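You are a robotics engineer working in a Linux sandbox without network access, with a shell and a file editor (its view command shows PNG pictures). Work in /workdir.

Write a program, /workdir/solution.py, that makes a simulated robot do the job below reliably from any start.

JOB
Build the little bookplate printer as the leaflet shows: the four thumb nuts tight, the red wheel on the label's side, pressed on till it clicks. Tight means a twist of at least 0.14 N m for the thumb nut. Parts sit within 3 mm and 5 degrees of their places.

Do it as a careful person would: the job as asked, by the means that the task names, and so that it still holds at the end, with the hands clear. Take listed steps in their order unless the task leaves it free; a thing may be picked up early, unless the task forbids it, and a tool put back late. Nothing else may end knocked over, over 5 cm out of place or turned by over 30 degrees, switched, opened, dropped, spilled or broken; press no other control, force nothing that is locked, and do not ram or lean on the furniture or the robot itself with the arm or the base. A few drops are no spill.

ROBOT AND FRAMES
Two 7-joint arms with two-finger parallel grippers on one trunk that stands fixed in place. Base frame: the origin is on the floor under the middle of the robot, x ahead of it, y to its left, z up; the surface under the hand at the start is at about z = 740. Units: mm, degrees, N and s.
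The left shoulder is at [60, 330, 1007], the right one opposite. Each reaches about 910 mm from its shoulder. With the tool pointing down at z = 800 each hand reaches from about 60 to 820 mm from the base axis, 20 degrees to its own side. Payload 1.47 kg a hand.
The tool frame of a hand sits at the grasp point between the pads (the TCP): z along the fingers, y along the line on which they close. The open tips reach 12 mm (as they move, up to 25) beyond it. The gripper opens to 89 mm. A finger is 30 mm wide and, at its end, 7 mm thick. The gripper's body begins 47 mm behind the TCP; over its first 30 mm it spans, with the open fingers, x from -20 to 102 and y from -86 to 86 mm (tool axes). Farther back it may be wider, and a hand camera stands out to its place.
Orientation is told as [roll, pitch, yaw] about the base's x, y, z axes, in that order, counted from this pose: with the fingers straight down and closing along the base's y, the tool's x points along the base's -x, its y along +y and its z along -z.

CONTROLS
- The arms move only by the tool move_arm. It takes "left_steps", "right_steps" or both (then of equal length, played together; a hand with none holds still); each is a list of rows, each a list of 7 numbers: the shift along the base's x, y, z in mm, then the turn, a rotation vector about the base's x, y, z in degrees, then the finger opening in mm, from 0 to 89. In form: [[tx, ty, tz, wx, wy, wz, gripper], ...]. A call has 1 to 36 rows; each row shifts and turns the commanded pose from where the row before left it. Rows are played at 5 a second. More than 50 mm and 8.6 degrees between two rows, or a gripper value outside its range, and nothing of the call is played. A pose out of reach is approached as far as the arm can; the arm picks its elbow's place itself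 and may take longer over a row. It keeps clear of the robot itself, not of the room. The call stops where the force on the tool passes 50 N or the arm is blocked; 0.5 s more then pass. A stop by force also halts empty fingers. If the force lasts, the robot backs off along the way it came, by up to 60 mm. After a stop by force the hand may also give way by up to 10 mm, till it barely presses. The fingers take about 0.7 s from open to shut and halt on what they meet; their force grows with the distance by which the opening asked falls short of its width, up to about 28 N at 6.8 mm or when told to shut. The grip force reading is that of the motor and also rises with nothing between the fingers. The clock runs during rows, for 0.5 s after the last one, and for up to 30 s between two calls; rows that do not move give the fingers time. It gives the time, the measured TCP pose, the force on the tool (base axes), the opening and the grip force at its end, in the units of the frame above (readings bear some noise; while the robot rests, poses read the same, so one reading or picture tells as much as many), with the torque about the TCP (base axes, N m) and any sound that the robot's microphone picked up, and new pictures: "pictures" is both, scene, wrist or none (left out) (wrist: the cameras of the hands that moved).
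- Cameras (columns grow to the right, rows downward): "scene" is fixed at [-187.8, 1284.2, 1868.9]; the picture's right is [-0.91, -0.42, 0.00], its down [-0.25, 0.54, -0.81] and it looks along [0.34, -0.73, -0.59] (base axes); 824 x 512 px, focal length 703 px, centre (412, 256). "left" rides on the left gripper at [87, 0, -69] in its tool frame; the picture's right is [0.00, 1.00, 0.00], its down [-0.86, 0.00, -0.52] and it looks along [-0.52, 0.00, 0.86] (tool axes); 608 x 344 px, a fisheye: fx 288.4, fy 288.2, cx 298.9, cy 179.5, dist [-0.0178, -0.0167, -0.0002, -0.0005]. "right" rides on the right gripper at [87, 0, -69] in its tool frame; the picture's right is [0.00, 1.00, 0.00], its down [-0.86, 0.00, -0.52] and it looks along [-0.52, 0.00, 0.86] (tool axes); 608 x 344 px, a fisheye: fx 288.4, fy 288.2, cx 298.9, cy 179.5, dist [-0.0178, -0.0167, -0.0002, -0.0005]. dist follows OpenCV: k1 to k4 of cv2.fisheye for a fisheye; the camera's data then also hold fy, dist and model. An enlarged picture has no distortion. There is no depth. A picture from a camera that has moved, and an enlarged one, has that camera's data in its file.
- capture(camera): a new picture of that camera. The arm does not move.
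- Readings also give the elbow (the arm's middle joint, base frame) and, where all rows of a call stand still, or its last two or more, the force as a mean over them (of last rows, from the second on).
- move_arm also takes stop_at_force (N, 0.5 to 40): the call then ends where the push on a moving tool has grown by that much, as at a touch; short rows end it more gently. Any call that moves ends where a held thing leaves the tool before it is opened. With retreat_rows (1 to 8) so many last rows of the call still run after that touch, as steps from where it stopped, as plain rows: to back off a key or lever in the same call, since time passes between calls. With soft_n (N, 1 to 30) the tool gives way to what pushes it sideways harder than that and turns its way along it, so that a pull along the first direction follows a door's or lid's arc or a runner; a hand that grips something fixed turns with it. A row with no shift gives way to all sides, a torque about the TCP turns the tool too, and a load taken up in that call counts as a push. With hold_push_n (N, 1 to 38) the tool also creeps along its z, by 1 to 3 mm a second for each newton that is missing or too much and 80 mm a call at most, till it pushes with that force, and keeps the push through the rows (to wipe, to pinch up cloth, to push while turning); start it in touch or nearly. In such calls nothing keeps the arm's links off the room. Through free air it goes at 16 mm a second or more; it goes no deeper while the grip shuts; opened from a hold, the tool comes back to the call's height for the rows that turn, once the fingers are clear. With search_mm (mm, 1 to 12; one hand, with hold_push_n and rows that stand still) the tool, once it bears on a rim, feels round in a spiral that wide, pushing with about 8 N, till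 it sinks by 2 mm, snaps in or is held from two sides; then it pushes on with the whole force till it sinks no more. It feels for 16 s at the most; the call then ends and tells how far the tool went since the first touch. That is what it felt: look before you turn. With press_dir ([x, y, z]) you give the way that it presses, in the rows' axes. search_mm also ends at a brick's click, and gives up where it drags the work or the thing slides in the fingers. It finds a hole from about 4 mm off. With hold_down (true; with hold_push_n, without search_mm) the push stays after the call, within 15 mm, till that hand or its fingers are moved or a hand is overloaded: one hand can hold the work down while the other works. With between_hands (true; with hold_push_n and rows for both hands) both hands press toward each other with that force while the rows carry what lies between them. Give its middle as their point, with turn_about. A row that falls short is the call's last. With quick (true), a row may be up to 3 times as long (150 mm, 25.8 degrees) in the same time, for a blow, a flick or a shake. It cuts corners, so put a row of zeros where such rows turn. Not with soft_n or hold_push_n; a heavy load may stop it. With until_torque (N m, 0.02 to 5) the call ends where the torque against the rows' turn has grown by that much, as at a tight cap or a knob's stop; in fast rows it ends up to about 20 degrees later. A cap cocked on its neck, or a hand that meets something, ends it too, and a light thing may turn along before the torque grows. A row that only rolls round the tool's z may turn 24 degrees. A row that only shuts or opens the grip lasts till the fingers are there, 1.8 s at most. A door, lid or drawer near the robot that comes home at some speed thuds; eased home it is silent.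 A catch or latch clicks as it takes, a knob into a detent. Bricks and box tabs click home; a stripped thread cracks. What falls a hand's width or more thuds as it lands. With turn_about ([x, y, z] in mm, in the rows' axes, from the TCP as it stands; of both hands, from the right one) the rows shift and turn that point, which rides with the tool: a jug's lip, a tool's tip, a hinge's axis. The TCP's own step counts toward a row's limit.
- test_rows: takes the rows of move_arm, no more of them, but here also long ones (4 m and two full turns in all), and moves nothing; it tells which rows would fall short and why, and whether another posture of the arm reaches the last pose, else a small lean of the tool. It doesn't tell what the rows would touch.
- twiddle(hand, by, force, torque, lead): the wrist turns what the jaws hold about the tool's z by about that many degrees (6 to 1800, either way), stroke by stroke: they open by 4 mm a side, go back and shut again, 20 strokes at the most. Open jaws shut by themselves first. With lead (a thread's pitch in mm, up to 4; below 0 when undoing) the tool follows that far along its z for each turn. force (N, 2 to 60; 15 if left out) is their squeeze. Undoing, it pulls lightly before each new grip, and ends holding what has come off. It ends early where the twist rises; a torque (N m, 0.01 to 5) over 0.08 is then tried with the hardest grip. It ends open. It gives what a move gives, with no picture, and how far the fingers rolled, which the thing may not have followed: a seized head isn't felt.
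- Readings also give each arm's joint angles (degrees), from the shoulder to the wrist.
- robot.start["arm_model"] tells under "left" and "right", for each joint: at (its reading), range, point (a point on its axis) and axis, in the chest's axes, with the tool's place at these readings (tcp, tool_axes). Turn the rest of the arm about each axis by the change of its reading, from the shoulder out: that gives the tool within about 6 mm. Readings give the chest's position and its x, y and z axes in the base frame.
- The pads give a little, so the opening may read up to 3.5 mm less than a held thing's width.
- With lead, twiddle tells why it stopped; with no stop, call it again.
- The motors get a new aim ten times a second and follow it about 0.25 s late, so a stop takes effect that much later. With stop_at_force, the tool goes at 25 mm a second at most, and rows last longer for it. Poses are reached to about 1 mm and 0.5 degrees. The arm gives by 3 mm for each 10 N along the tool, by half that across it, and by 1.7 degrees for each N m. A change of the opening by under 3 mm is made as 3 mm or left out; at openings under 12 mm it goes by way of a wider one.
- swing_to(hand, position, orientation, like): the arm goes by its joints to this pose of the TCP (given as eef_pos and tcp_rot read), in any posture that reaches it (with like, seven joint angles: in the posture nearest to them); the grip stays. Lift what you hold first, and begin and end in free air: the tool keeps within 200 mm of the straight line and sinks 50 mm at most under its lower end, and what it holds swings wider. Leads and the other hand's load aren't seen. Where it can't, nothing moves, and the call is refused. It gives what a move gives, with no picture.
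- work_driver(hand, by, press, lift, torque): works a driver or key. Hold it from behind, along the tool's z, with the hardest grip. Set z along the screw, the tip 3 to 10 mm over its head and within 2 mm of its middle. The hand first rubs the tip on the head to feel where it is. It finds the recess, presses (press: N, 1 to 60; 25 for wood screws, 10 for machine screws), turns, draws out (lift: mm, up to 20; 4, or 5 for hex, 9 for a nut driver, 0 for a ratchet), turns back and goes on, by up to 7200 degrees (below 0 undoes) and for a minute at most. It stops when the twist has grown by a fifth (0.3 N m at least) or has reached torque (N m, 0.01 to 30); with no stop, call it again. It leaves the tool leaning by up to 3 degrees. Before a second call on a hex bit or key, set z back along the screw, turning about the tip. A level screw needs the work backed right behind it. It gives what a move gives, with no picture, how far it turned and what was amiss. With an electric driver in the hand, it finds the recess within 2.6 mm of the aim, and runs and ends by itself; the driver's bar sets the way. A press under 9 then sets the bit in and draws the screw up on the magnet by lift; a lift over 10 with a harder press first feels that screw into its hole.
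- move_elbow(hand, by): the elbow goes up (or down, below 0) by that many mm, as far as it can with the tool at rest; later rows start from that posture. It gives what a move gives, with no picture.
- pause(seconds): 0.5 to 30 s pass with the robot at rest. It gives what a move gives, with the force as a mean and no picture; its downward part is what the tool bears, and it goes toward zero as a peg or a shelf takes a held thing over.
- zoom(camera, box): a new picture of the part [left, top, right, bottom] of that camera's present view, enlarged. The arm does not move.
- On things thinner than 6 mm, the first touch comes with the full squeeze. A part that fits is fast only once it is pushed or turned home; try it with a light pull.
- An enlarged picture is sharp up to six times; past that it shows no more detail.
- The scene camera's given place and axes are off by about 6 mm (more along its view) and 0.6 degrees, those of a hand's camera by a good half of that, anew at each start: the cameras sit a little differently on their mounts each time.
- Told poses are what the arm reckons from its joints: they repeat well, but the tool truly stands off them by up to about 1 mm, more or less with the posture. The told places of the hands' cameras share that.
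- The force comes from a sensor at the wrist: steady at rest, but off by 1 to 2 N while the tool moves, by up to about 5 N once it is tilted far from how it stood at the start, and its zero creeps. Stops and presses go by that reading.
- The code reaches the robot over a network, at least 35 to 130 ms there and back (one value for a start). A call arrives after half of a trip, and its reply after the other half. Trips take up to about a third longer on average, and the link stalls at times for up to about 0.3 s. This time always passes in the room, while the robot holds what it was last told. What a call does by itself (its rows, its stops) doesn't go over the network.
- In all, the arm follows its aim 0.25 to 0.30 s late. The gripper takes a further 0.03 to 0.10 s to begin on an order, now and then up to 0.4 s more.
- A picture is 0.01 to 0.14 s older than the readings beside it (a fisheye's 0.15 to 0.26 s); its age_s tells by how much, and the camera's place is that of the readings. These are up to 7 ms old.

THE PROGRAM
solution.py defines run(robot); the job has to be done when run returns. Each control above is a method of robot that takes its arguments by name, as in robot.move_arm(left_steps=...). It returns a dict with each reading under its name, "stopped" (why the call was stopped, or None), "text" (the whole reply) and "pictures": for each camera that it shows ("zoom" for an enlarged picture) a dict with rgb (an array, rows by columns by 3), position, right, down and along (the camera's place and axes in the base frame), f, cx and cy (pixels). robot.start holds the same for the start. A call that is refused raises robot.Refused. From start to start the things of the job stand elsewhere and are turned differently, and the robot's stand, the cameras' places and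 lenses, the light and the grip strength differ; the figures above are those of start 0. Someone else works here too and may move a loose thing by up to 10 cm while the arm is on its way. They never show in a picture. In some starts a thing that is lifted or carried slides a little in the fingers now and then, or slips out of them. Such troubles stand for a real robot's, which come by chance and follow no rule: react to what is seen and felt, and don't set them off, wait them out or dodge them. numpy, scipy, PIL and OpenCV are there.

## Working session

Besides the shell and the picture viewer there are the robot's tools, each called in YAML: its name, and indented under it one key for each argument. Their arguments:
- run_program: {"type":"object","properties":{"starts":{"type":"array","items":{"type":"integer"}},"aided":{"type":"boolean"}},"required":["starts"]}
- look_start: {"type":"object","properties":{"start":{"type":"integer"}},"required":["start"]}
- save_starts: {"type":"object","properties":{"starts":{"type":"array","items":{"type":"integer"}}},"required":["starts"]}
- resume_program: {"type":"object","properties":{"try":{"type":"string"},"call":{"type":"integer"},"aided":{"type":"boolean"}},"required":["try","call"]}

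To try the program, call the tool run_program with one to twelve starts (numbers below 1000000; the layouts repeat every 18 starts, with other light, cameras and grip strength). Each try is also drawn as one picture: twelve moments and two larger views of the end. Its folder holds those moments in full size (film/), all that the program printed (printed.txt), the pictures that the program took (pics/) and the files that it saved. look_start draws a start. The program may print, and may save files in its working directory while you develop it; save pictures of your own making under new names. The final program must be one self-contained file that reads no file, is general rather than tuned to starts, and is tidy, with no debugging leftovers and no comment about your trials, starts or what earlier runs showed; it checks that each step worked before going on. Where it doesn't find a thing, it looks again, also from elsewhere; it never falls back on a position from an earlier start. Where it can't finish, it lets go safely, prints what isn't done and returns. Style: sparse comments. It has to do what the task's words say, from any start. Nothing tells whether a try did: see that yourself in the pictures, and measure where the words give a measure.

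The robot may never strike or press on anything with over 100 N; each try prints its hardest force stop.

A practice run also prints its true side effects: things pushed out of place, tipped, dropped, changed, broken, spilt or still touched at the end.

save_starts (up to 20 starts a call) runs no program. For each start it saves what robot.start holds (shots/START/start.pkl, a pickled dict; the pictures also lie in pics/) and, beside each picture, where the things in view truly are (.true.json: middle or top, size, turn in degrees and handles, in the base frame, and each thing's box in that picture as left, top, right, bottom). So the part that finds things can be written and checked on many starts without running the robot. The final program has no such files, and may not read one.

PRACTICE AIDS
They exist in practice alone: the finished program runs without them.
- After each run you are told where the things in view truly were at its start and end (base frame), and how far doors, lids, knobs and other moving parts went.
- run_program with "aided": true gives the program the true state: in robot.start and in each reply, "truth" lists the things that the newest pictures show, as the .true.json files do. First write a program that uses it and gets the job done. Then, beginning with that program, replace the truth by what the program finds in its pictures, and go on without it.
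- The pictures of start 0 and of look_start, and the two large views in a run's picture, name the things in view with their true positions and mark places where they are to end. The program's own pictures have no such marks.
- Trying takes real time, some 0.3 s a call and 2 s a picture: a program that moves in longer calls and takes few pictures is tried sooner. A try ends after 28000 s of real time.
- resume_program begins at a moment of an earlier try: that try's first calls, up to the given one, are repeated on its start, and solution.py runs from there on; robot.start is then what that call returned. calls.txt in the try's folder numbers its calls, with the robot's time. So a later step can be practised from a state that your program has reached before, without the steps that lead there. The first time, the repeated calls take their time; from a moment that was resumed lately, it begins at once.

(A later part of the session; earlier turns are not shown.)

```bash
        """Poses in which a thing can be laid down on the mat, in groups by place and way of lying."""
        others = self.things(thing) + self.bench.behind + self.spacers + list(keep_free)
        for spot, (rest, height) in itertools.product(self.spots(thing, keep_free), rests):
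            poses = [pose(spot + height * Z, turn(Z, yaw) @ rest) for yaw in range(0, 360, 30)]
            yield [T for T in poses if clearance(thing.boxes(T), others) > 10]

    def lay_down(self, arm, goal, gap):
        thing = arm.held
        self.travel(arm, shifted(goal, 25 * Z) @ inv(arm.hold))
        self.look_in_hand(arm)
        arm.go(shifted(goal, 12 * Z) @ inv(arm.hold), settle=1)
        arm.shift(-16 * Z, pace=3, stop_at_force=thing.kind in ROUND and 2.5 or 4)
        self.let_go(arm, gap)
        self.loose.append(Thing(thing.kind, goal))

    def make_safe(self, arm):
        """Puts down whatever is between the fingers, and takes the hand away."""
        try:
            if arm.held and (self.withdraw(arm) if self.on_printer(arm.T) else True):
                tool = pose(self.spots(Thing(arm.held.kind, arm.T))[0], arm.T[:3, :3])
                tool[2, 3] += self.bench.top + 25 - corners(self.load(arm, tool) + arm.boxes(tool))[:, 2].min()
                self.travel(arm, tool)
                arm.shift(-45 * Z, pace=4, stop_at_force=4)
        except Trouble:
            pass
        if arm.at[2] < self.bench.top + ROD_TOP + 60:
            self.let_go(arm, min(89.0, arm.gap + 9) if arm.held else max(arm.opening, arm.gap), 30)
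            arm.shift(max(0, self.bench.top + ROD_TOP + 45 - arm.at[2]) * Z, pace=20)
        arm.held = None
EOF
cat > src/h_build.py <<'EOF'


# ---------------------------------------------------------------- the leaflet's steps

STEPS = [("bearing", [pose((0, y, 25)) for y in (43, -43)]),
         ("short roller", [pose((0, 0, 35.7), turn(Z, -90))]),
         ("block", [pose((0, y, 59)) for y in (43, -43)]),
         ("plate", [pose((0, 0, 56))]),
         ("felt", [pose((0, 0, 62.5))]),
         ("long roller", [pose((0, 0, 81.5), turn(Z, -90))]),
         ("cap", [pose((0, y, 90)) for y in (43, -43)]),
         ("nut", [pose((x, y, 106.5)) for x, y in (RODS[0], RODS[3], RODS[1], RODS[2])]),
         ("wheel", [pose((0, -83, 81.5), turn(X, 90))])]
# How far above its place a part is let go, because the hand has no room further down.
LET_GO = {"bearing": 17.0, "cap": 11.0, "plate": 4.0, "felt": 4.0}
TIGHT, PITCH = 0.25, 1.5


def turns(kind):
    """The turns of a part that leave it as it was."""
    if kind in ROUND:
        return [turn(Z, a) for a in range(0, 360, 15)]
    if kind.endswith("roller"):
        return [turn(Z, b) @ turn(X, a) for b in ((0, 180) if kind == "short roller" else (0,)) for a in range(-45, 46, 15)]
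    return [turn(Z, b) @ turn(X, a) for a in ((0,) if kind in ("bearing", "cap") else (0, 180)) for b in (0, 180)]


def stroke(T):
    """The poses that the hand takes while it screws a nut down."""
    return [shifted(T, 25 * Z)] + [pose(T[:3, 3], turn(Z, -a) @ T[:3, :3]) for a in range(20, 141, 20)]


class Job(Workshop):
    def begin(self):
        views = []
        for arm in self.arms:
            arm.go(hand_pose((400, 250 * arm.side, 1090), 0), gap=89, settle=1)
            arm.calibrate()
            views.append(arm.view([(x, 250 * arm.side + y, TABLE) for x in (270, 780) for y in (-300, 300)]))
        self.bench = Bench(find_mat(views)[0], views)
        for _ in range(3):
            tiles, rough = views + self.tiles(), self.bench.mat
            mat, share = find_mat(tiles)
            self.bench = Bench(mat, tiles)
            if share > 0.4 and np.abs(mat - rough).max() < 60:
                break
        else:
            raise Trouble("the mat was not found")
        self.survey(tiles)
        for thing in self.loose:
            if thing.kind in SPACERS and thing.T[2, 3] > self.bench.top + RESTS[thing.kind][0][1] + 1:
                self.spacers += thing.boxes(shifted(thing.T, -8 * Z))

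    def find_label(self):
        """Turns the base's frame so that the label faces its -y."""
        near = self.base @ pose(R=turn(Z, 0 if self.base[0, 1] > 0 else 180))
        for offsets in ((0, 20, -20, 40, -40), (35, 50), (-35, -50)):
            arm = self.gaze(apply(near, (0, -45, 7)), [heading(near[:3, 1]) + a for a in offsets], 45, 290)
            if arm:
                self.base = near
                view, redness = self.look_at_base(arm), []
                for xs in (np.arange(-40, 41, 2), np.r_[-96:-54:2, 56:98:2]):
                    points = apply(self.base, [(x, -58, z) for x in xs for z in (5.5, 7, 8.5)])
                    points = points[~hidden(points, view.eye, self.things()[1:] + view.blockers, 1) & view.inside(view.project(points))]
                    colours = view.sample(view.smooth, view.project(points)) if len(points) > 20 else np.full((1, 3), np.nan)
                    redness.append(np.median(np.log(colours[:, 0] / colours[:, 1])))
                log("label", redness)  #dev
                if np.isfinite(redness).all():
                    self.base = self.base @ pose(R=turn(Z, 0 if redness[0] - redness[1] > 0.17 else 180))
                    return
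        raise Trouble("the label's side could not be told")

    def within_reach(self, base):
        """Whether a hand can screw at each rod, and the wheel's side has room."""
        tools = [[(arm, hand_pose(apply(base, (x, y, z)), 80 * arm.side)) for arm in self.arms] for x, y in RODS for z in (125, 155)]
        rods = all(any(arm.solve(T, 1.15) is not None for arm, T in options) for options in tools)
        return rods and clearance([(base @ pose((0, -110, 80)), np.array([30, 20, 5]))], self.bench.behind) > 22

    def draw_near(self):
        """Walks the empty base towards the robot by its two supports, if it stands too far back."""
        if self.within_reach(self.base):
            return
        start, inward = self.base, -self.bench.mat[:3, 0]
        square = heading(inward) + (90 if start[:3, 1] @ inward < 0 else -90)
        targets = [pose(start[:3, 3] + d * inward, turn(Z, square)) for d in range(44, -1, -2)]
        target = next((T for T in targets if clearance(SHAPES["base"].placed(T), self.spacers) > 20), targets[-1])
        swept = [(T, half + 10) for T, half in SHAPES["base"].placed(target)[:1]]
        for _ in range(6):
            blocking = [thing for thing in self.loose if thing.kind not in SPACERS and clearance(thing.boxes(), swept) < 0]
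            if blocking:
                self.move_aside(blocking[0], RESTS[blocking[0].kind], swept)
        for _ in range(6):
            sideways = self.base[:3, 1]
            wanted = [(apply(target, (x, 0, 0)) - apply(self.base, (x, 0, 0))) @ sideways for x in (-68, 68)]
            log("draw", wanted)  #dev
            if np.abs(wanted).max() < 4:
                break
            pulls = np.linalg.solve([[1, 0.4], [0.4, 1]], wanted)
            end = int(np.abs(pulls).argmax())
            self.pull_support(end, float(np.clip(pulls[end], -30, 30)))

    def pull_support(self, end, distance):
        sign, self.memo = 2 * end - 1, {}
        pivot = self.base @ pose((-160 * sign, 0, 0))
        motion = pivot @ pose(R=turn(Z, sign * math.degrees(distance / 228))) @ inv(pivot)
        options = [(grasp.cost + taking[0], arm, grasp, taking[1]) for grasp in SUPPORTS[end] for arm in self.arms
                   for taking in [self.fits(arm, self.base @ grasp.G, 68, self.room(), upward)] if taking]
        if not options:
            raise Trouble("the base is out of reach")
        _, arm, grasp, gap = min(options, key=lambda option: option[0])
        self.use(arm)
        self.travel(arm, back(self.base @ grasp.G, 70), gap)
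        self.look_at_base(arm)
        self.reach(arm, self.base @ grasp.G, gap)
        arm.grip(55)
        slack = math.copysign(3, distance) * self.base[:3, 1]
        arm.go(shifted(motion @ arm.T, slack), pace=4, stop_at_force=38)
        arm.shift(-slack)
        self.let_go(arm, gap, 80)
        self.base = motion @ self.base
        self.look_at_base(arm, 6)

    def move_aside(self, thing, rests, keep_free=(), then=None):
        """Lays a thing down elsewhere; with then, only in a pose from which that gives a plan. False if there is none."""
        room, plans, self.memo = self.room(thing), [], {}
        for poses in self.layings(thing, rests, keep_free):
            for T in poses:
                alike = [T @ pose(R=R) for R in turns(thing.kind)[::2 if thing.kind in ROUND else 1]]
                plan = self.plan(thing, alike, upward, room, true=False)
                onward = plan and (then(Thing(thing.kind, T), room) if then else plan)
                if onward:
                    plans.append(plan._replace(cost=plan.cost + 0.5 * onward.cost))
            if len(plans) >= 6:
                break
        if not plans:
            return False
        plan = min(plans, key=lambda plan: plan.cost)
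        log("aside", thing.kind, thing.T[:3, 3], "->", plan.goal[:3, 3], plan.goal[:3, 2], "%.1f" % plan.cost, plan.arm.name, plan.grasp.width, (thing.T @ plan.grasp.G)[:3, 2], (plan.goal @ plan.grasp.G)[:3, 2])  #dev
        if self.pick(plan):
            self.lay_down(plan.arm, plan.goal, plan.last_gap)
        return True

    def fetch(self, kind, place):
        """Gets a part into a hand in a grasp that suits its place, turning it over on the mat first if need be."""
        lift, way = LET_GO.get(kind, 0.0), self.way(kind)
        for _ in range(8):
            goals = [shifted(self.base @ place @ pose(R=R), lift * Z) for R in turns(kind)]
            onward, plans = lambda thing, room: self.plan(thing, goals, way, room), []
            parts = sorted((thing for thing in self.loose if thing.kind == kind), key=lambda thing: not self.on_printer(thing.T))
            parts = parts[:1] if parts and self.on_printer(parts[0].T) else parts
            for thing in parts:
                self.memo = {}
                plans += filter(None, [onward(thing, self.room(thing))])
            plan = min(plans, key=lambda plan: plan.cost, default=None)
            log("plan", kind, plan and ("%.1f" % plan.cost, plan.thing.T[:3, 3], plan.arm.name, plan.grasp.G[:3, 3], plan.grasp.G[:3, 2], plan[5:], round(split_yaw((plan.goal @ plan.grasp.G)[:3, :3])[0])))  #dev
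            if plan:
                if self.pick(plan):
                    return plan.arm, inv(self.base) @ shifted(plan.goal, -lift * Z), plan.last_gap
            elif not any(self.move_aside(thing, rests, then=then) for rests, then in
                         ((RESTS[kind][:2], onward), (RESTS[kind][1:3], None), (RESTS[kind], None)) for thing in parts):
                break
        raise Trouble(f"no {kind} could be taken up")

    def way(self, kind):
        if kind == "wheel":
            return lambda T: [shifted(T, d * self.base[:3, 1]) for d in (-26, -13, 3)]
        return stroke if kind == "nut" else clear_of_rods

    def install(self, kind, place):
        arm, place, gap = self.fetch(kind, place)
        out = place[:3, 2] if kind == "wheel" else Z
        hover = 26 if kind == "wheel" else ROD_TOP + 12 - corners(SHAPES[kind].placed(place))[:, 2].min()
        tool = lambda distance: self.base @ shifted(place, distance * out) @ inv(arm.hold)
        self.travel(arm, tool(hover))
        for attempt in range(3):
            self.look_at_base(arm)
            self.look_in_hand(arm)
            if clearance(arm.boxes(tool(LET_GO.get(kind, 0) + 2)), self.room()) < -2 or arm.solve(tool(0), 0.5) is None:
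                raise Trouble(f"the {kind} has slid too far in the fingers")
            arm.go(tool(hover - 5), settle=1)
            if {"nut": self.screw, "wheel": self.press_on}.get(kind, self.lower)(arm, tool):
                break
            arm.shift(np.linalg.norm(tool(hover)[:3, 3] - arm.at) * self.base[:3, :3] @ out, pace=10, stop_at_force=22, settle=2)
        else:
            raise Trouble(f"the {kind} does not go in")
        self.let_go(arm, gap, max(50, self.bench.top + ROD_TOP + 55 - arm.at[2]))
        self.check(arm, kind, place)

    def lower(self, arm, tool):
        """Lowers a part to where it is let go; a bar that bears on the rods feels for them."""
        kind = arm.held.kind
        goal = tool(LET_GO.get(kind, -1.0))
        stopped = arm.go(goal, pace=5, stop_at_force=7)
        for _ in range(3):
            high = arm.at[2] - goal[2, 3]
            log("lower", kind, stopped, "%.1f" % high)  #dev
            if high < 3.5 or kind not in BARS:
                break
            arm.press(6, search_mm=2)
            if arm.at[2] - goal[2, 3] > 1:
                stopped = arm.shift((goal[2, 3] - arm.at[2]) * Z, pace=5, stop_at_force=7)
        return arm.at[2] - goal[2, 3] < 3.5

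    def screw(self, arm, tool):
        arm.go(tool(-1), pace=4, stop_at_force=4)
        log("nut touch", (arm.T - tool(0))[:3, 3])  #dev
        if arm.at[2] - tool(0)[2, 3] > 11.5:
            arm.press(4, search_mm=2)
        if arm.at[2] - tool(0)[2, 3] > 11.5:
            return False
        arm.held = None
        self.tighten(arm, tool(0)[2, 3])
        return True

    def tighten(self, arm, level):
        for _ in range(7):
            reply = arm.read(self.robot.twiddle(hand=arm.name, by=1080, force=15, torque=TIGHT, lead=PITCH))
            arm.opening = arm.gap
            log("twiddled", "%.1f" % (arm.at[2] - level))  #dev
            if reply["stopped"]:
                break
        if "twist" not in (reply["stopped"] or "") or arm.at[2] - level > 3:
            raise Trouble("a nut did not come tight")

    def press_on(self, arm, tool):
        inward = self.base[:3, 1]
        left = lambda: (tool(0)[:3, 3] - arm.at) @ inward
        arm.go(tool(0), pace=4, stop_at_force=6)
        log("wheel touch", left(), (arm.T - tool(0))[:3, 3])  #dev
        if left() > 8:
            arm.press(8, inward, search_mm=3)
        for force in (14, 19, 22, 25):
            if left() > 8:
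                return False
            arm.press(force, inward, 6)
            log("wheel push", force, left(), (arm.T - tool(0))[:3, 3])  #dev
            if "snap" in arm.reply["text"] or "click" in arm.reply["text"]:
                arm.shift(-3 * inward)
                return True
        return False

    def check(self, arm, kind, place):
        """Counts a part as built in if a picture shows it in its place."""
        self.look_at_base(arm)
        expected, shape = self.base @ place, SHAPES[kind]
        view = arm.view(corners(shape.placed(expected), 15))
        T, share = track(view, shape, expected, (3, 3, 0, 0, 0, 1.5), (5, 5, 0.1, 0.05, 0.05, 4), self.printer())
        error = (inv(self.base) @ T - place)[:3, 3]
        log("check", kind, error, rotvec(T[:3, :3] @ expected[:3, :3].T), "%.2f" % share)  #dev
        if share < 0.45 or np.abs(error).max() > (2.0 if kind in ("plate", "felt") else 4.0):
            raise Trouble(f"the {kind} is not in its place")
        self.built.append((kind, place))

    def build(self):
        self.begin()
        self.insist(self.find_label, "base")
        self.insist(self.draw_near, "base")
        for kind, places in STEPS:
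            for _ in places:
                log("=====", kind)  #dev
                self.insist(lambda: self.step(kind, places), kind)
                save_state(self, kind.replace(" ", "_") + str([k for k, _ in self.built].count(kind)))  #dev

    def step(self, kind, places):
        free = [P for P in places if all(np.linalg.norm((P - B)[:3, 3]) > 1 for k, B in self.built if k == kind)]
        self.install(kind, free[0])

    def insist(self, action, kind, tries=8):
        """Does an action; after trouble the hands are freed and the bench is looked over again."""
        for attempt in range(tries):
            try:
                if attempt:
                    self.survey(needed=[kind])
                return action()
            except Trouble as trouble:
                print("trouble:", trouble)
                log("TROUBLE", trouble)  #dev
                for arm in self.arms:
                    self.make_safe(arm)
        raise Trouble(f"gave up on the {kind}")


def run(robot):
    job = Job(robot)
    try:
        job.build()
        print("The printer is built.")
    except Trouble as trouble:
        done = [kind for kind, _ in job.built]
        print("Stopped:", trouble, "- not done:", ", ".join(kind for kind, places in STEPS if done.count(kind) < len(places)))
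    for arm in job.arms if job.bench else ():
        job.park(arm)
EOF
python3 - <<'EOF'
p='/workdir/src/e_plan.py'; s=open(p).read()
s=s.replace('''class Grasp:''','''def upward(T):
    return [shifted(T, 30 * Z)]


def clear_of_rods(T):
    top = max(30, TABLE + MAT[2] + ROD_TOP + 45 - T[2, 3])
    return [shifted(T, k * top * Z) for k in (1, 0.6, 0.3)]


Plan = collections.namedtuple("Plan", "cost thing arm grasp goal first_gap last_gap")


class Grasp:''')
open(p,'w').write(s)
p='/workdir/src/a_head.py'; s=open(p).read()
s=s.replace("import functools","import collections\nimport functools")
open(p,'w').write(s)
p='/workdir/src/f_find.py'; s=open(p).read()
s=s.replace("CELL, TABLE, LEAFLET = 4.0, 740.0, 440.0","CELL, LEAFLET = 4.0, 440.0")
open(p,'w').write(s)
p='/workdir/src/c_models.py'; s=open(p).read()
s=s.replace("MAT = np.array([280.0, 860.0, 9.0])","TABLE, MAT = 740.0, np.array([280.0, 860.0, 9.0])")
open(p,'w').write(s)
p='/workdir/src/d_arm.py'; s=open(p).read()
s=s.replace("def solve(self, T):","def solve(self, T, spare=1.0):")
s=s.replace("(q > self.limits[:, 0] + SPARE) & (q < self.limits[:, 1] - np.minimum(SPARE, 22))","(q > self.limits[:, 0] + spare * SPARE) & (q < self.limits[:, 1] - spare * np.minimum(SPARE, 22))")
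open(p,'w').write(s)
p='/workdir/dev_log.py'; s=open(p).read()
a=s.index("def save_state")
s=s[:a]+'''def save_state(job, tag):
    d = {k: v for k, v in job.__dict__.items() if k not in ("robot", "memo", "arms", "loose", "bench")}
    d["arms"] = [{k: v for k, v in a.__dict__.items() if k not in ("robot", "reply", "held")} for a in job.arms]
    d["loose"] = [(t.kind, t.T, t.flat) for t in job.loose]
    d["bench"] = job.bench.__dict__
    _pickle.dump(d, open("state_%s.pkl" % tag, "wb"))
    log("STATE", tag, "clock", max(a.reply["clock"] for a in job.arms))
def load_state(robot, path, offline=False):
    d = _pickle.load(open(path, "rb"))
    job = Job.__new__(Job); job.__dict__.update(d); job.robot, job.memo, job.arms = robot, {}, []
    for x in d["arms"]:
        a = Arm.__new__(Arm); a.__dict__.update(x); a.robot, a.held = robot, None; job.arms.append(a)
    job.bench = Bench.__new__(Bench); job.bench.__dict__.update(d["bench"])
    job.loose = [Thing(*t) for t in d["loose"]]
    if not offline:
        r = robot.pause(seconds=0.5)
        for a in job.arms: a.read(r)
    return job
'''
open(p,'w').write(s)
EOF
./mk.sh dev
```

```text
1630 solution.py
```

```bash
cd /workdir && ls && wc -l src/*.py && cat mk.sh && cat src/a_head.py src/b_vision.py
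```

```text
__pycache__
dev_common.py
dev_log.py
dev_tools.py
mk.sh
pics
runs
shots
solution.py
src
start0
tmp
   59 src/a_head.py
  216 src/b_vision.py
  130 src/c_models.py
  186 src/d_arm.py
  104 src/e_plan.py
  297 src/f_find.py
  298 src/g_job.py
  292 src/h_build.py
 1582 total
#!/bin/bash
# mk.sh : final build;  mk.sh dev : build with logging;  mk.sh file... : build with logging and extra files
cd /workdir
if [ -z "$1" ]; then cat src/*.py | grep -v '#dev$' > solution.py
elif [ "$1" = dev ]; then cat src/*.py dev_log.py > solution.py
else cat src/*.py dev_log.py "$@" > solution.py; fi
python3 -m py_compile solution.py && wc -l solution.py
"""Builds the little bookplate printer. Units: mm, degrees, N; poses are 4 x 4 matrices in the base frame."""
import collections
import functools
import itertools
import math

import cv2
import numpy as np
from scipy.spatial.transform import Rotation

X, Y, Z = np.eye(3)
DOWN = np.diag([-1.0, 1.0, -1.0])


def turn(axis, degrees):
    return Rotation.from_rotvec(np.radians(degrees) * np.asarray(axis, float)).as_matrix()


def rotvec(R):
    return np.degrees(Rotation.from_matrix(R).as_rotvec())


def pose(p=(0, 0, 0), R=np.eye(3)):
    T = np.eye(4)
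    T[:3, :3], T[:3, 3] = R, p
    return T


def inv(T):
    return pose(-T[:3, :3].T @ T[:3, 3], T[:3, :3].T)


def apply(T, points):
    return np.asarray(points, float) @ T[:3, :3].T + T[:3, 3]


def shifted(T, d):
    return pose(T[:3, 3] + d, T[:3, :3])


def unit(v):
    return v / (np.linalg.norm(v, axis=-1, keepdims=True) + 1e-12)


def heading(v):
    return math.degrees(math.atan2(v[1], v[0]))


def angle(a, b):
    return math.degrees(math.acos(np.clip(unit(a) @ unit(b), -1, 1)))


def wrap(degrees):
    return (degrees + 180) % 360 - 180


def hand_pose(p, yaw, pitch=0.0):
    """Fingers down, the camera behind them seen along yaw; a pitch below 0 points the fingers ahead."""
    return pose(p, turn(Z, yaw) @ turn(Y, pitch) @ DOWN)


# ---------------------------------------------------------------- edge models and their fitting

TONES = np.array([[1 / 3, 1.2, 0], [1 / 3, -1.2, 0.7], [1 / 3, 0, -0.7]], np.float32)
SLANTS = 12


class Shape:
    """Sampled edges (point, tangent, two face normals, tag), round sides, and the boxes that it fills."""

    def __init__(self):
        self.rows = np.zeros((0, 13))
        self.sides = []
        self.boxes = []

    def add(self, p, t, n1, n2, tag=0):
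        cols = [np.broadcast_to(np.asarray(v, float), p.shape) for v in (p, t, n1, n2)]
        self.rows = np.vstack([self.rows, np.hstack(cols + [np.full((len(p), 1), tag)])])

    def line(self, a, b, n1, n2, step=2.0, tag=0):
        a, b = np.asarray(a, float), np.asarray(b, float)
        n = max(2, int(np.linalg.norm(b - a) / step))
        self.add(a + np.outer((np.arange(n) + 0.5) / n, b - a), unit(b - a), n1, n2, tag)

    def ring(self, centre, radius, face, n=24, solid=False, arc=(0, 360), u=None, tag=0):
        face = np.asarray(face, float)
        u = unit(np.cross(face, X if abs(face[0]) < 0.9 else Y)) if u is None else u
        a = np.radians(arc[0] + (arc[1] - arc[0]) * (np.arange(n) + 0.5) / n)
        out = np.outer(np.cos(a), u) + np.outer(np.sin(a), np.cross(face, u))
        self.add(centre + radius * out, np.cross(face, out), face, out if solid else face, tag)

    def side(self, a, b, radius, step=2.0, tag=0):
        self.sides.append((np.asarray(a, float), np.asarray(b, float), radius, step, tag))

    def block(self, centre, size, step=2.0, margin=1.0, bevel=0.0, keep=lambda p: np.ones(len(p), bool)):
        centre, half = np.asarray(centre, float), np.asarray(size, float) / 2
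        first = len(self.rows)
        for k in range(3):
            along, u, v = np.roll(np.eye(3), -k, 0)
            for su, sv in itertools.product((-1, 1), repeat=2):
                mid, reach = centre + (su * u + sv * v) * (half - bevel), along * (half - margin)
                self.line(mid - reach, mid + reach, su * u, sv * v, step)
        new = self.rows[first:]
        self.rows = np.vstack([self.rows[:first], new[keep(new[:, :3])]])
        self.boxes.append((pose(centre), half))

    def seen_from(self, eye):
        """Points, tangents and tags of the edges that face the eye."""
        look = unit(eye - self.rows[:, :3])
        facing = np.maximum((look * self.rows[:, 6:9]).sum(1), (look * self.rows[:, 9:12]).sum(1))
        rows = [self.rows[facing > 0.1][:, [0, 1, 2, 3, 4, 5, 12]]]
        for a, b, radius, step, tag in self.sides:
            axis, n = unit(b - a), max(2, int(np.linalg.norm(b - a) / step))
            out = eye - a - axis * ((eye - a) @ axis)
            c = radius / max(np.linalg.norm(out), 1e-6)
            if c < 0.8:
                for s in (-1, 1):
                    p = a + radius * (c * unit(out) + s * math.sqrt(1 - c * c) * np.cross(axis, unit(out)))
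                    p = p + np.outer((np.arange(n) + 0.5) / n, b - a)
                    rows.append(np.hstack([p, np.tile(np.append(axis, tag), (n, 1))]))
        rows = np.vstack(rows)
        return rows[:, :3], rows[:, 3:6], rows[:, 6]

    def placed(self, T):
        return [(T @ B, half) for B, half in self.boxes]


def corners(boxes, grow=0.0):
    signs = np.array(list(itertools.product((-1, 1), repeat=3)))
    return np.vstack([apply(B, signs * (half + grow)) for B, half in boxes])


def within(points, boxes, grow=0.0):
    out = np.zeros(len(points), bool)
    for B, half in boxes:
        out |= (np.abs(apply(inv(B), points)) < half + grow).all(1)
    return out


def hidden(points, eye, boxes, grow=0.0):
    """Which points lie behind one of the boxes."""
    out = np.zeros(len(points), bool)
    for B, half in boxes:
        p, e = (points - B[:3, 3]) @ B[:3, :3], (eye - B[:3, 3]) @ B[:3, :3]
        d = e - p
        d[np.abs(d) < 1e-9] = 1e-9
        t0, t1 = (-half - grow - p) / d, (half + grow - p) / d
        enter, leave = np.minimum(t0, t1).max(1), np.maximum(t0, t1).min(1)
        out |= (enter < leave) & (leave > 0) & (enter < 1)
    return out


class View:
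    """An enlarged picture with its camera's pose and the boxes that stand in its way."""

    def __init__(self, picture, camera, blockers=()):
        self.rgb = np.ascontiguousarray(picture["rgb"])
        self.f, self.mid = picture["f"], np.array([picture["cx"], picture["cy"]]) - 0.5
        self.R, self.eye = camera[:3, :3], camera[:3, 3]
        self.blockers = list(blockers)
        self.smooth = cv2.GaussianBlur(self.rgb.astype(np.float32), (0, 0), 0.7) + 10

    def project(self, points):
        c = (points - self.eye) @ self.R
        return self.f * c[..., :2] / np.maximum(c[..., 2:], 1.0) + self.mid

    def rays(self, uv):
        q = (np.asarray(uv, float) - self.mid) / self.f
        return np.concatenate([q, np.ones(q.shape[:-1] + (1,))], -1) @ self.R.T

    def on_plane(self, uv, z):
        d = self.rays(uv)
        return self.eye + d * ((z - self.eye[2]) / np.minimum(d[..., 2:], -1e-3))

    def inside(self, uv, margin=3):
        h, w = self.rgb.shape[:2]
        return (uv >= margin).all(-1) & (uv[..., 0] < w - margin) & (uv[..., 1] < h - margin)

    def sample(self, image, uv):
        flat = uv.reshape(len(uv), -1, 2).astype(np.float32)
        out = cv2.remap(image, flat[..., 0], flat[..., 1], cv2.INTER_LINEAR, borderMode=cv2.BORDER_REPLICATE)
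        return out.reshape(uv.shape[:-1] + image.shape[2:])

    def cover(self, boxes, grow=0.0):
        """The pixels that these boxes take up."""
        mask = np.zeros(self.rgb.shape[:2], np.uint8)
        for box in boxes:
            uv = np.clip(self.project(corners([box], grow)), -2e4, 2e4)
            if ((corners([box]) - self.eye) @ self.R[:, 2]).max() > 1:
                cv2.fillConvexPoly(mask, cv2.convexHull(np.rint(uv).astype(np.int32)), 1)
        return mask > 0

    def distances(self):
        """For each slant of an edge, how many quarter pixels the nearest such edge is away."""
        tones = np.log(self.smooth) @ TONES
        gx, gy = cv2.Sobel(tones, -1, 1, 0), cv2.Sobel(tones, -1, 0, 1)
        strongest = (gx * gx + gy * gy).argmax(2)[..., None]
        gx, gy = (np.take_along_axis(g, strongest, 2)[..., 0] for g in (gx, gy))
        edge = cv2.Canny((125 * gx).astype(np.int16), (125 * gy).astype(np.int16), 22, 36, L2gradient=True) > 0
        slant = np.arctan2(gx, -gy) * SLANTS / np.pi
        near = [edge & (np.abs((slant - k + SLANTS / 2) % SLANTS - SLANTS / 2) < 1.3) for k in range(SLANTS)]
        return np.array([np.minimum(4 * cv2.distanceTransform(np.uint8(~m), cv2.DIST_L2, 3), 255) for m in near], np.uint8)

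    def edges(self, shape, T, blockers=()):
        """Visible edge points in the room, their pixels, normals in the picture and tags."""
        p, t, tags = shape.seen_from(apply(inv(T), self.eye))
        p, t = apply(T, p), t @ T[:3, :3].T
        uv = self.project(p)
        ok = self.inside(uv) & ~hidden(p, self.eye, self.blockers, 0.5)
        ok &= ~hidden(p, self.eye, shape.placed(T) + list(blockers), -0.8)
        p, t, uv = p[ok], t[ok], uv[ok]
        along = unit(self.project(p + 0.1 * t) - uv)
        return p, uv, along[:, ::-1] * [-1, 1], tags[ok]

    def search(self, uv, normal, reach):
        """Offset along the normal and strength of the best edge near each pixel."""
        steps = np.arange(-math.ceil(reach) - 2, math.ceil(reach) + 3.0)
        along = normal[:, ::-1] * [-1, 1]
        grid = uv[:, None] + steps[:, None] * normal[:, None]
        profile = sum(self.sample(self.smooth, grid + k * along[:, None]) for k in (-2, -1, 0, 1, 2))
        profile = (profile / profile.mean(1, keepdims=True)) @ TONES
        slope = np.linalg.norm(profile[:, 2:] - profile[:, :-2], axis=2) / 2
        a, b, c = slope[:, :-2], slope[:, 1:-1], slope[:, 2:]
        at = steps[2:-2]
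        merit = np.sqrt(np.minimum(b, 0.25)) * np.exp(-0.5 * (at / reach) ** 2) * ((b >= a) & (b > c))
        k, i = merit.argmax(1), np.arange(len(uv))
        a, b, c = a[i, k], b[i, k], c[i, k]
        offset = at[k] + np.clip(0.5 * (c - a) / np.maximum(2 * b - a - c, 1e-6), -0.5, 0.5)
        return offset, np.where(merit[i, k] > 0, b, 0.0)


def trust(strength):
    return np.clip((strength - 0.012) / 0.03, 0, 1)


def fit(pairs, T0, sigma, reaches=(8, 5, 3, 2, 2), blockers=(), start=None, axes=np.eye(3)):
    """Fits a pose to the edges in (view, shape) pairs. sigma: how far it may shift along and turn about the axes."""
    T = (T0 if start is None else start).copy()
    Q = np.kron(np.eye(2), T0[:3, :3].T @ axes)
    prior = Q @ np.diag(1 / np.asarray(sigma, float) ** 2) @ Q.T
    for reach in reaches:
        J, r, w = [], [], []
        for view, shape in pairs:
            p, uv, normal, _ = view.edges(shape, T, blockers)
            if len(p):
                offset, strength = view.search(uv, normal, reach)
                pull = np.stack([((view.project(p + 0.01 * a) - uv) * normal).sum(1) * 100 for a in T[:3, :3].T], 1)
                J.append(np.hstack([pull, np.radians(np.cross(apply(inv(T), p), pull))]))
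                r.append(offset)
                w.append(trust(strength))
        if not J:
            break
        J, r, w = np.vstack(J), np.concatenate(r), np.concatenate(w)
        D = inv(T0) @ T
        gone, step = np.append(D[:3, 3], rotvec(D[:3, :3])), np.zeros(6)
        for scale in (reach, 0.5 * reach, 0.35 * reach, 0.35 * reach):
            k = 0.3 * w / (1 + ((r - J @ step) / scale) ** 2) ** 2
            step = np.linalg.solve(J.T @ (k[:, None] * J) + prior, J.T @ (k * r) - prior @ gone)
        T = T @ pose(step[:3], turn(step[3:], 1))
    return T


def support(pairs, T, tag=None, blockers=(), tolerance=1.5):
    """The share of the visible model edges that the pictures show, and how many samples were in view."""
    hits = [np.zeros(0)]
    for view, shape in pairs:
        _, uv, normal, tags = view.edges(shape, T, blockers)
        if tag is not None:
            uv, normal = uv[tags == tag], normal[tags == tag]
        if len(uv):
            offset, strength = view.search(uv, normal, tolerance + 1)
            hits.append(trust(strength) * (np.abs(offset) < tolerance))
    hits = np.concatenate(hits)
    return (float(hits.mean()) if len(hits) else 0.0), len(hits)
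```

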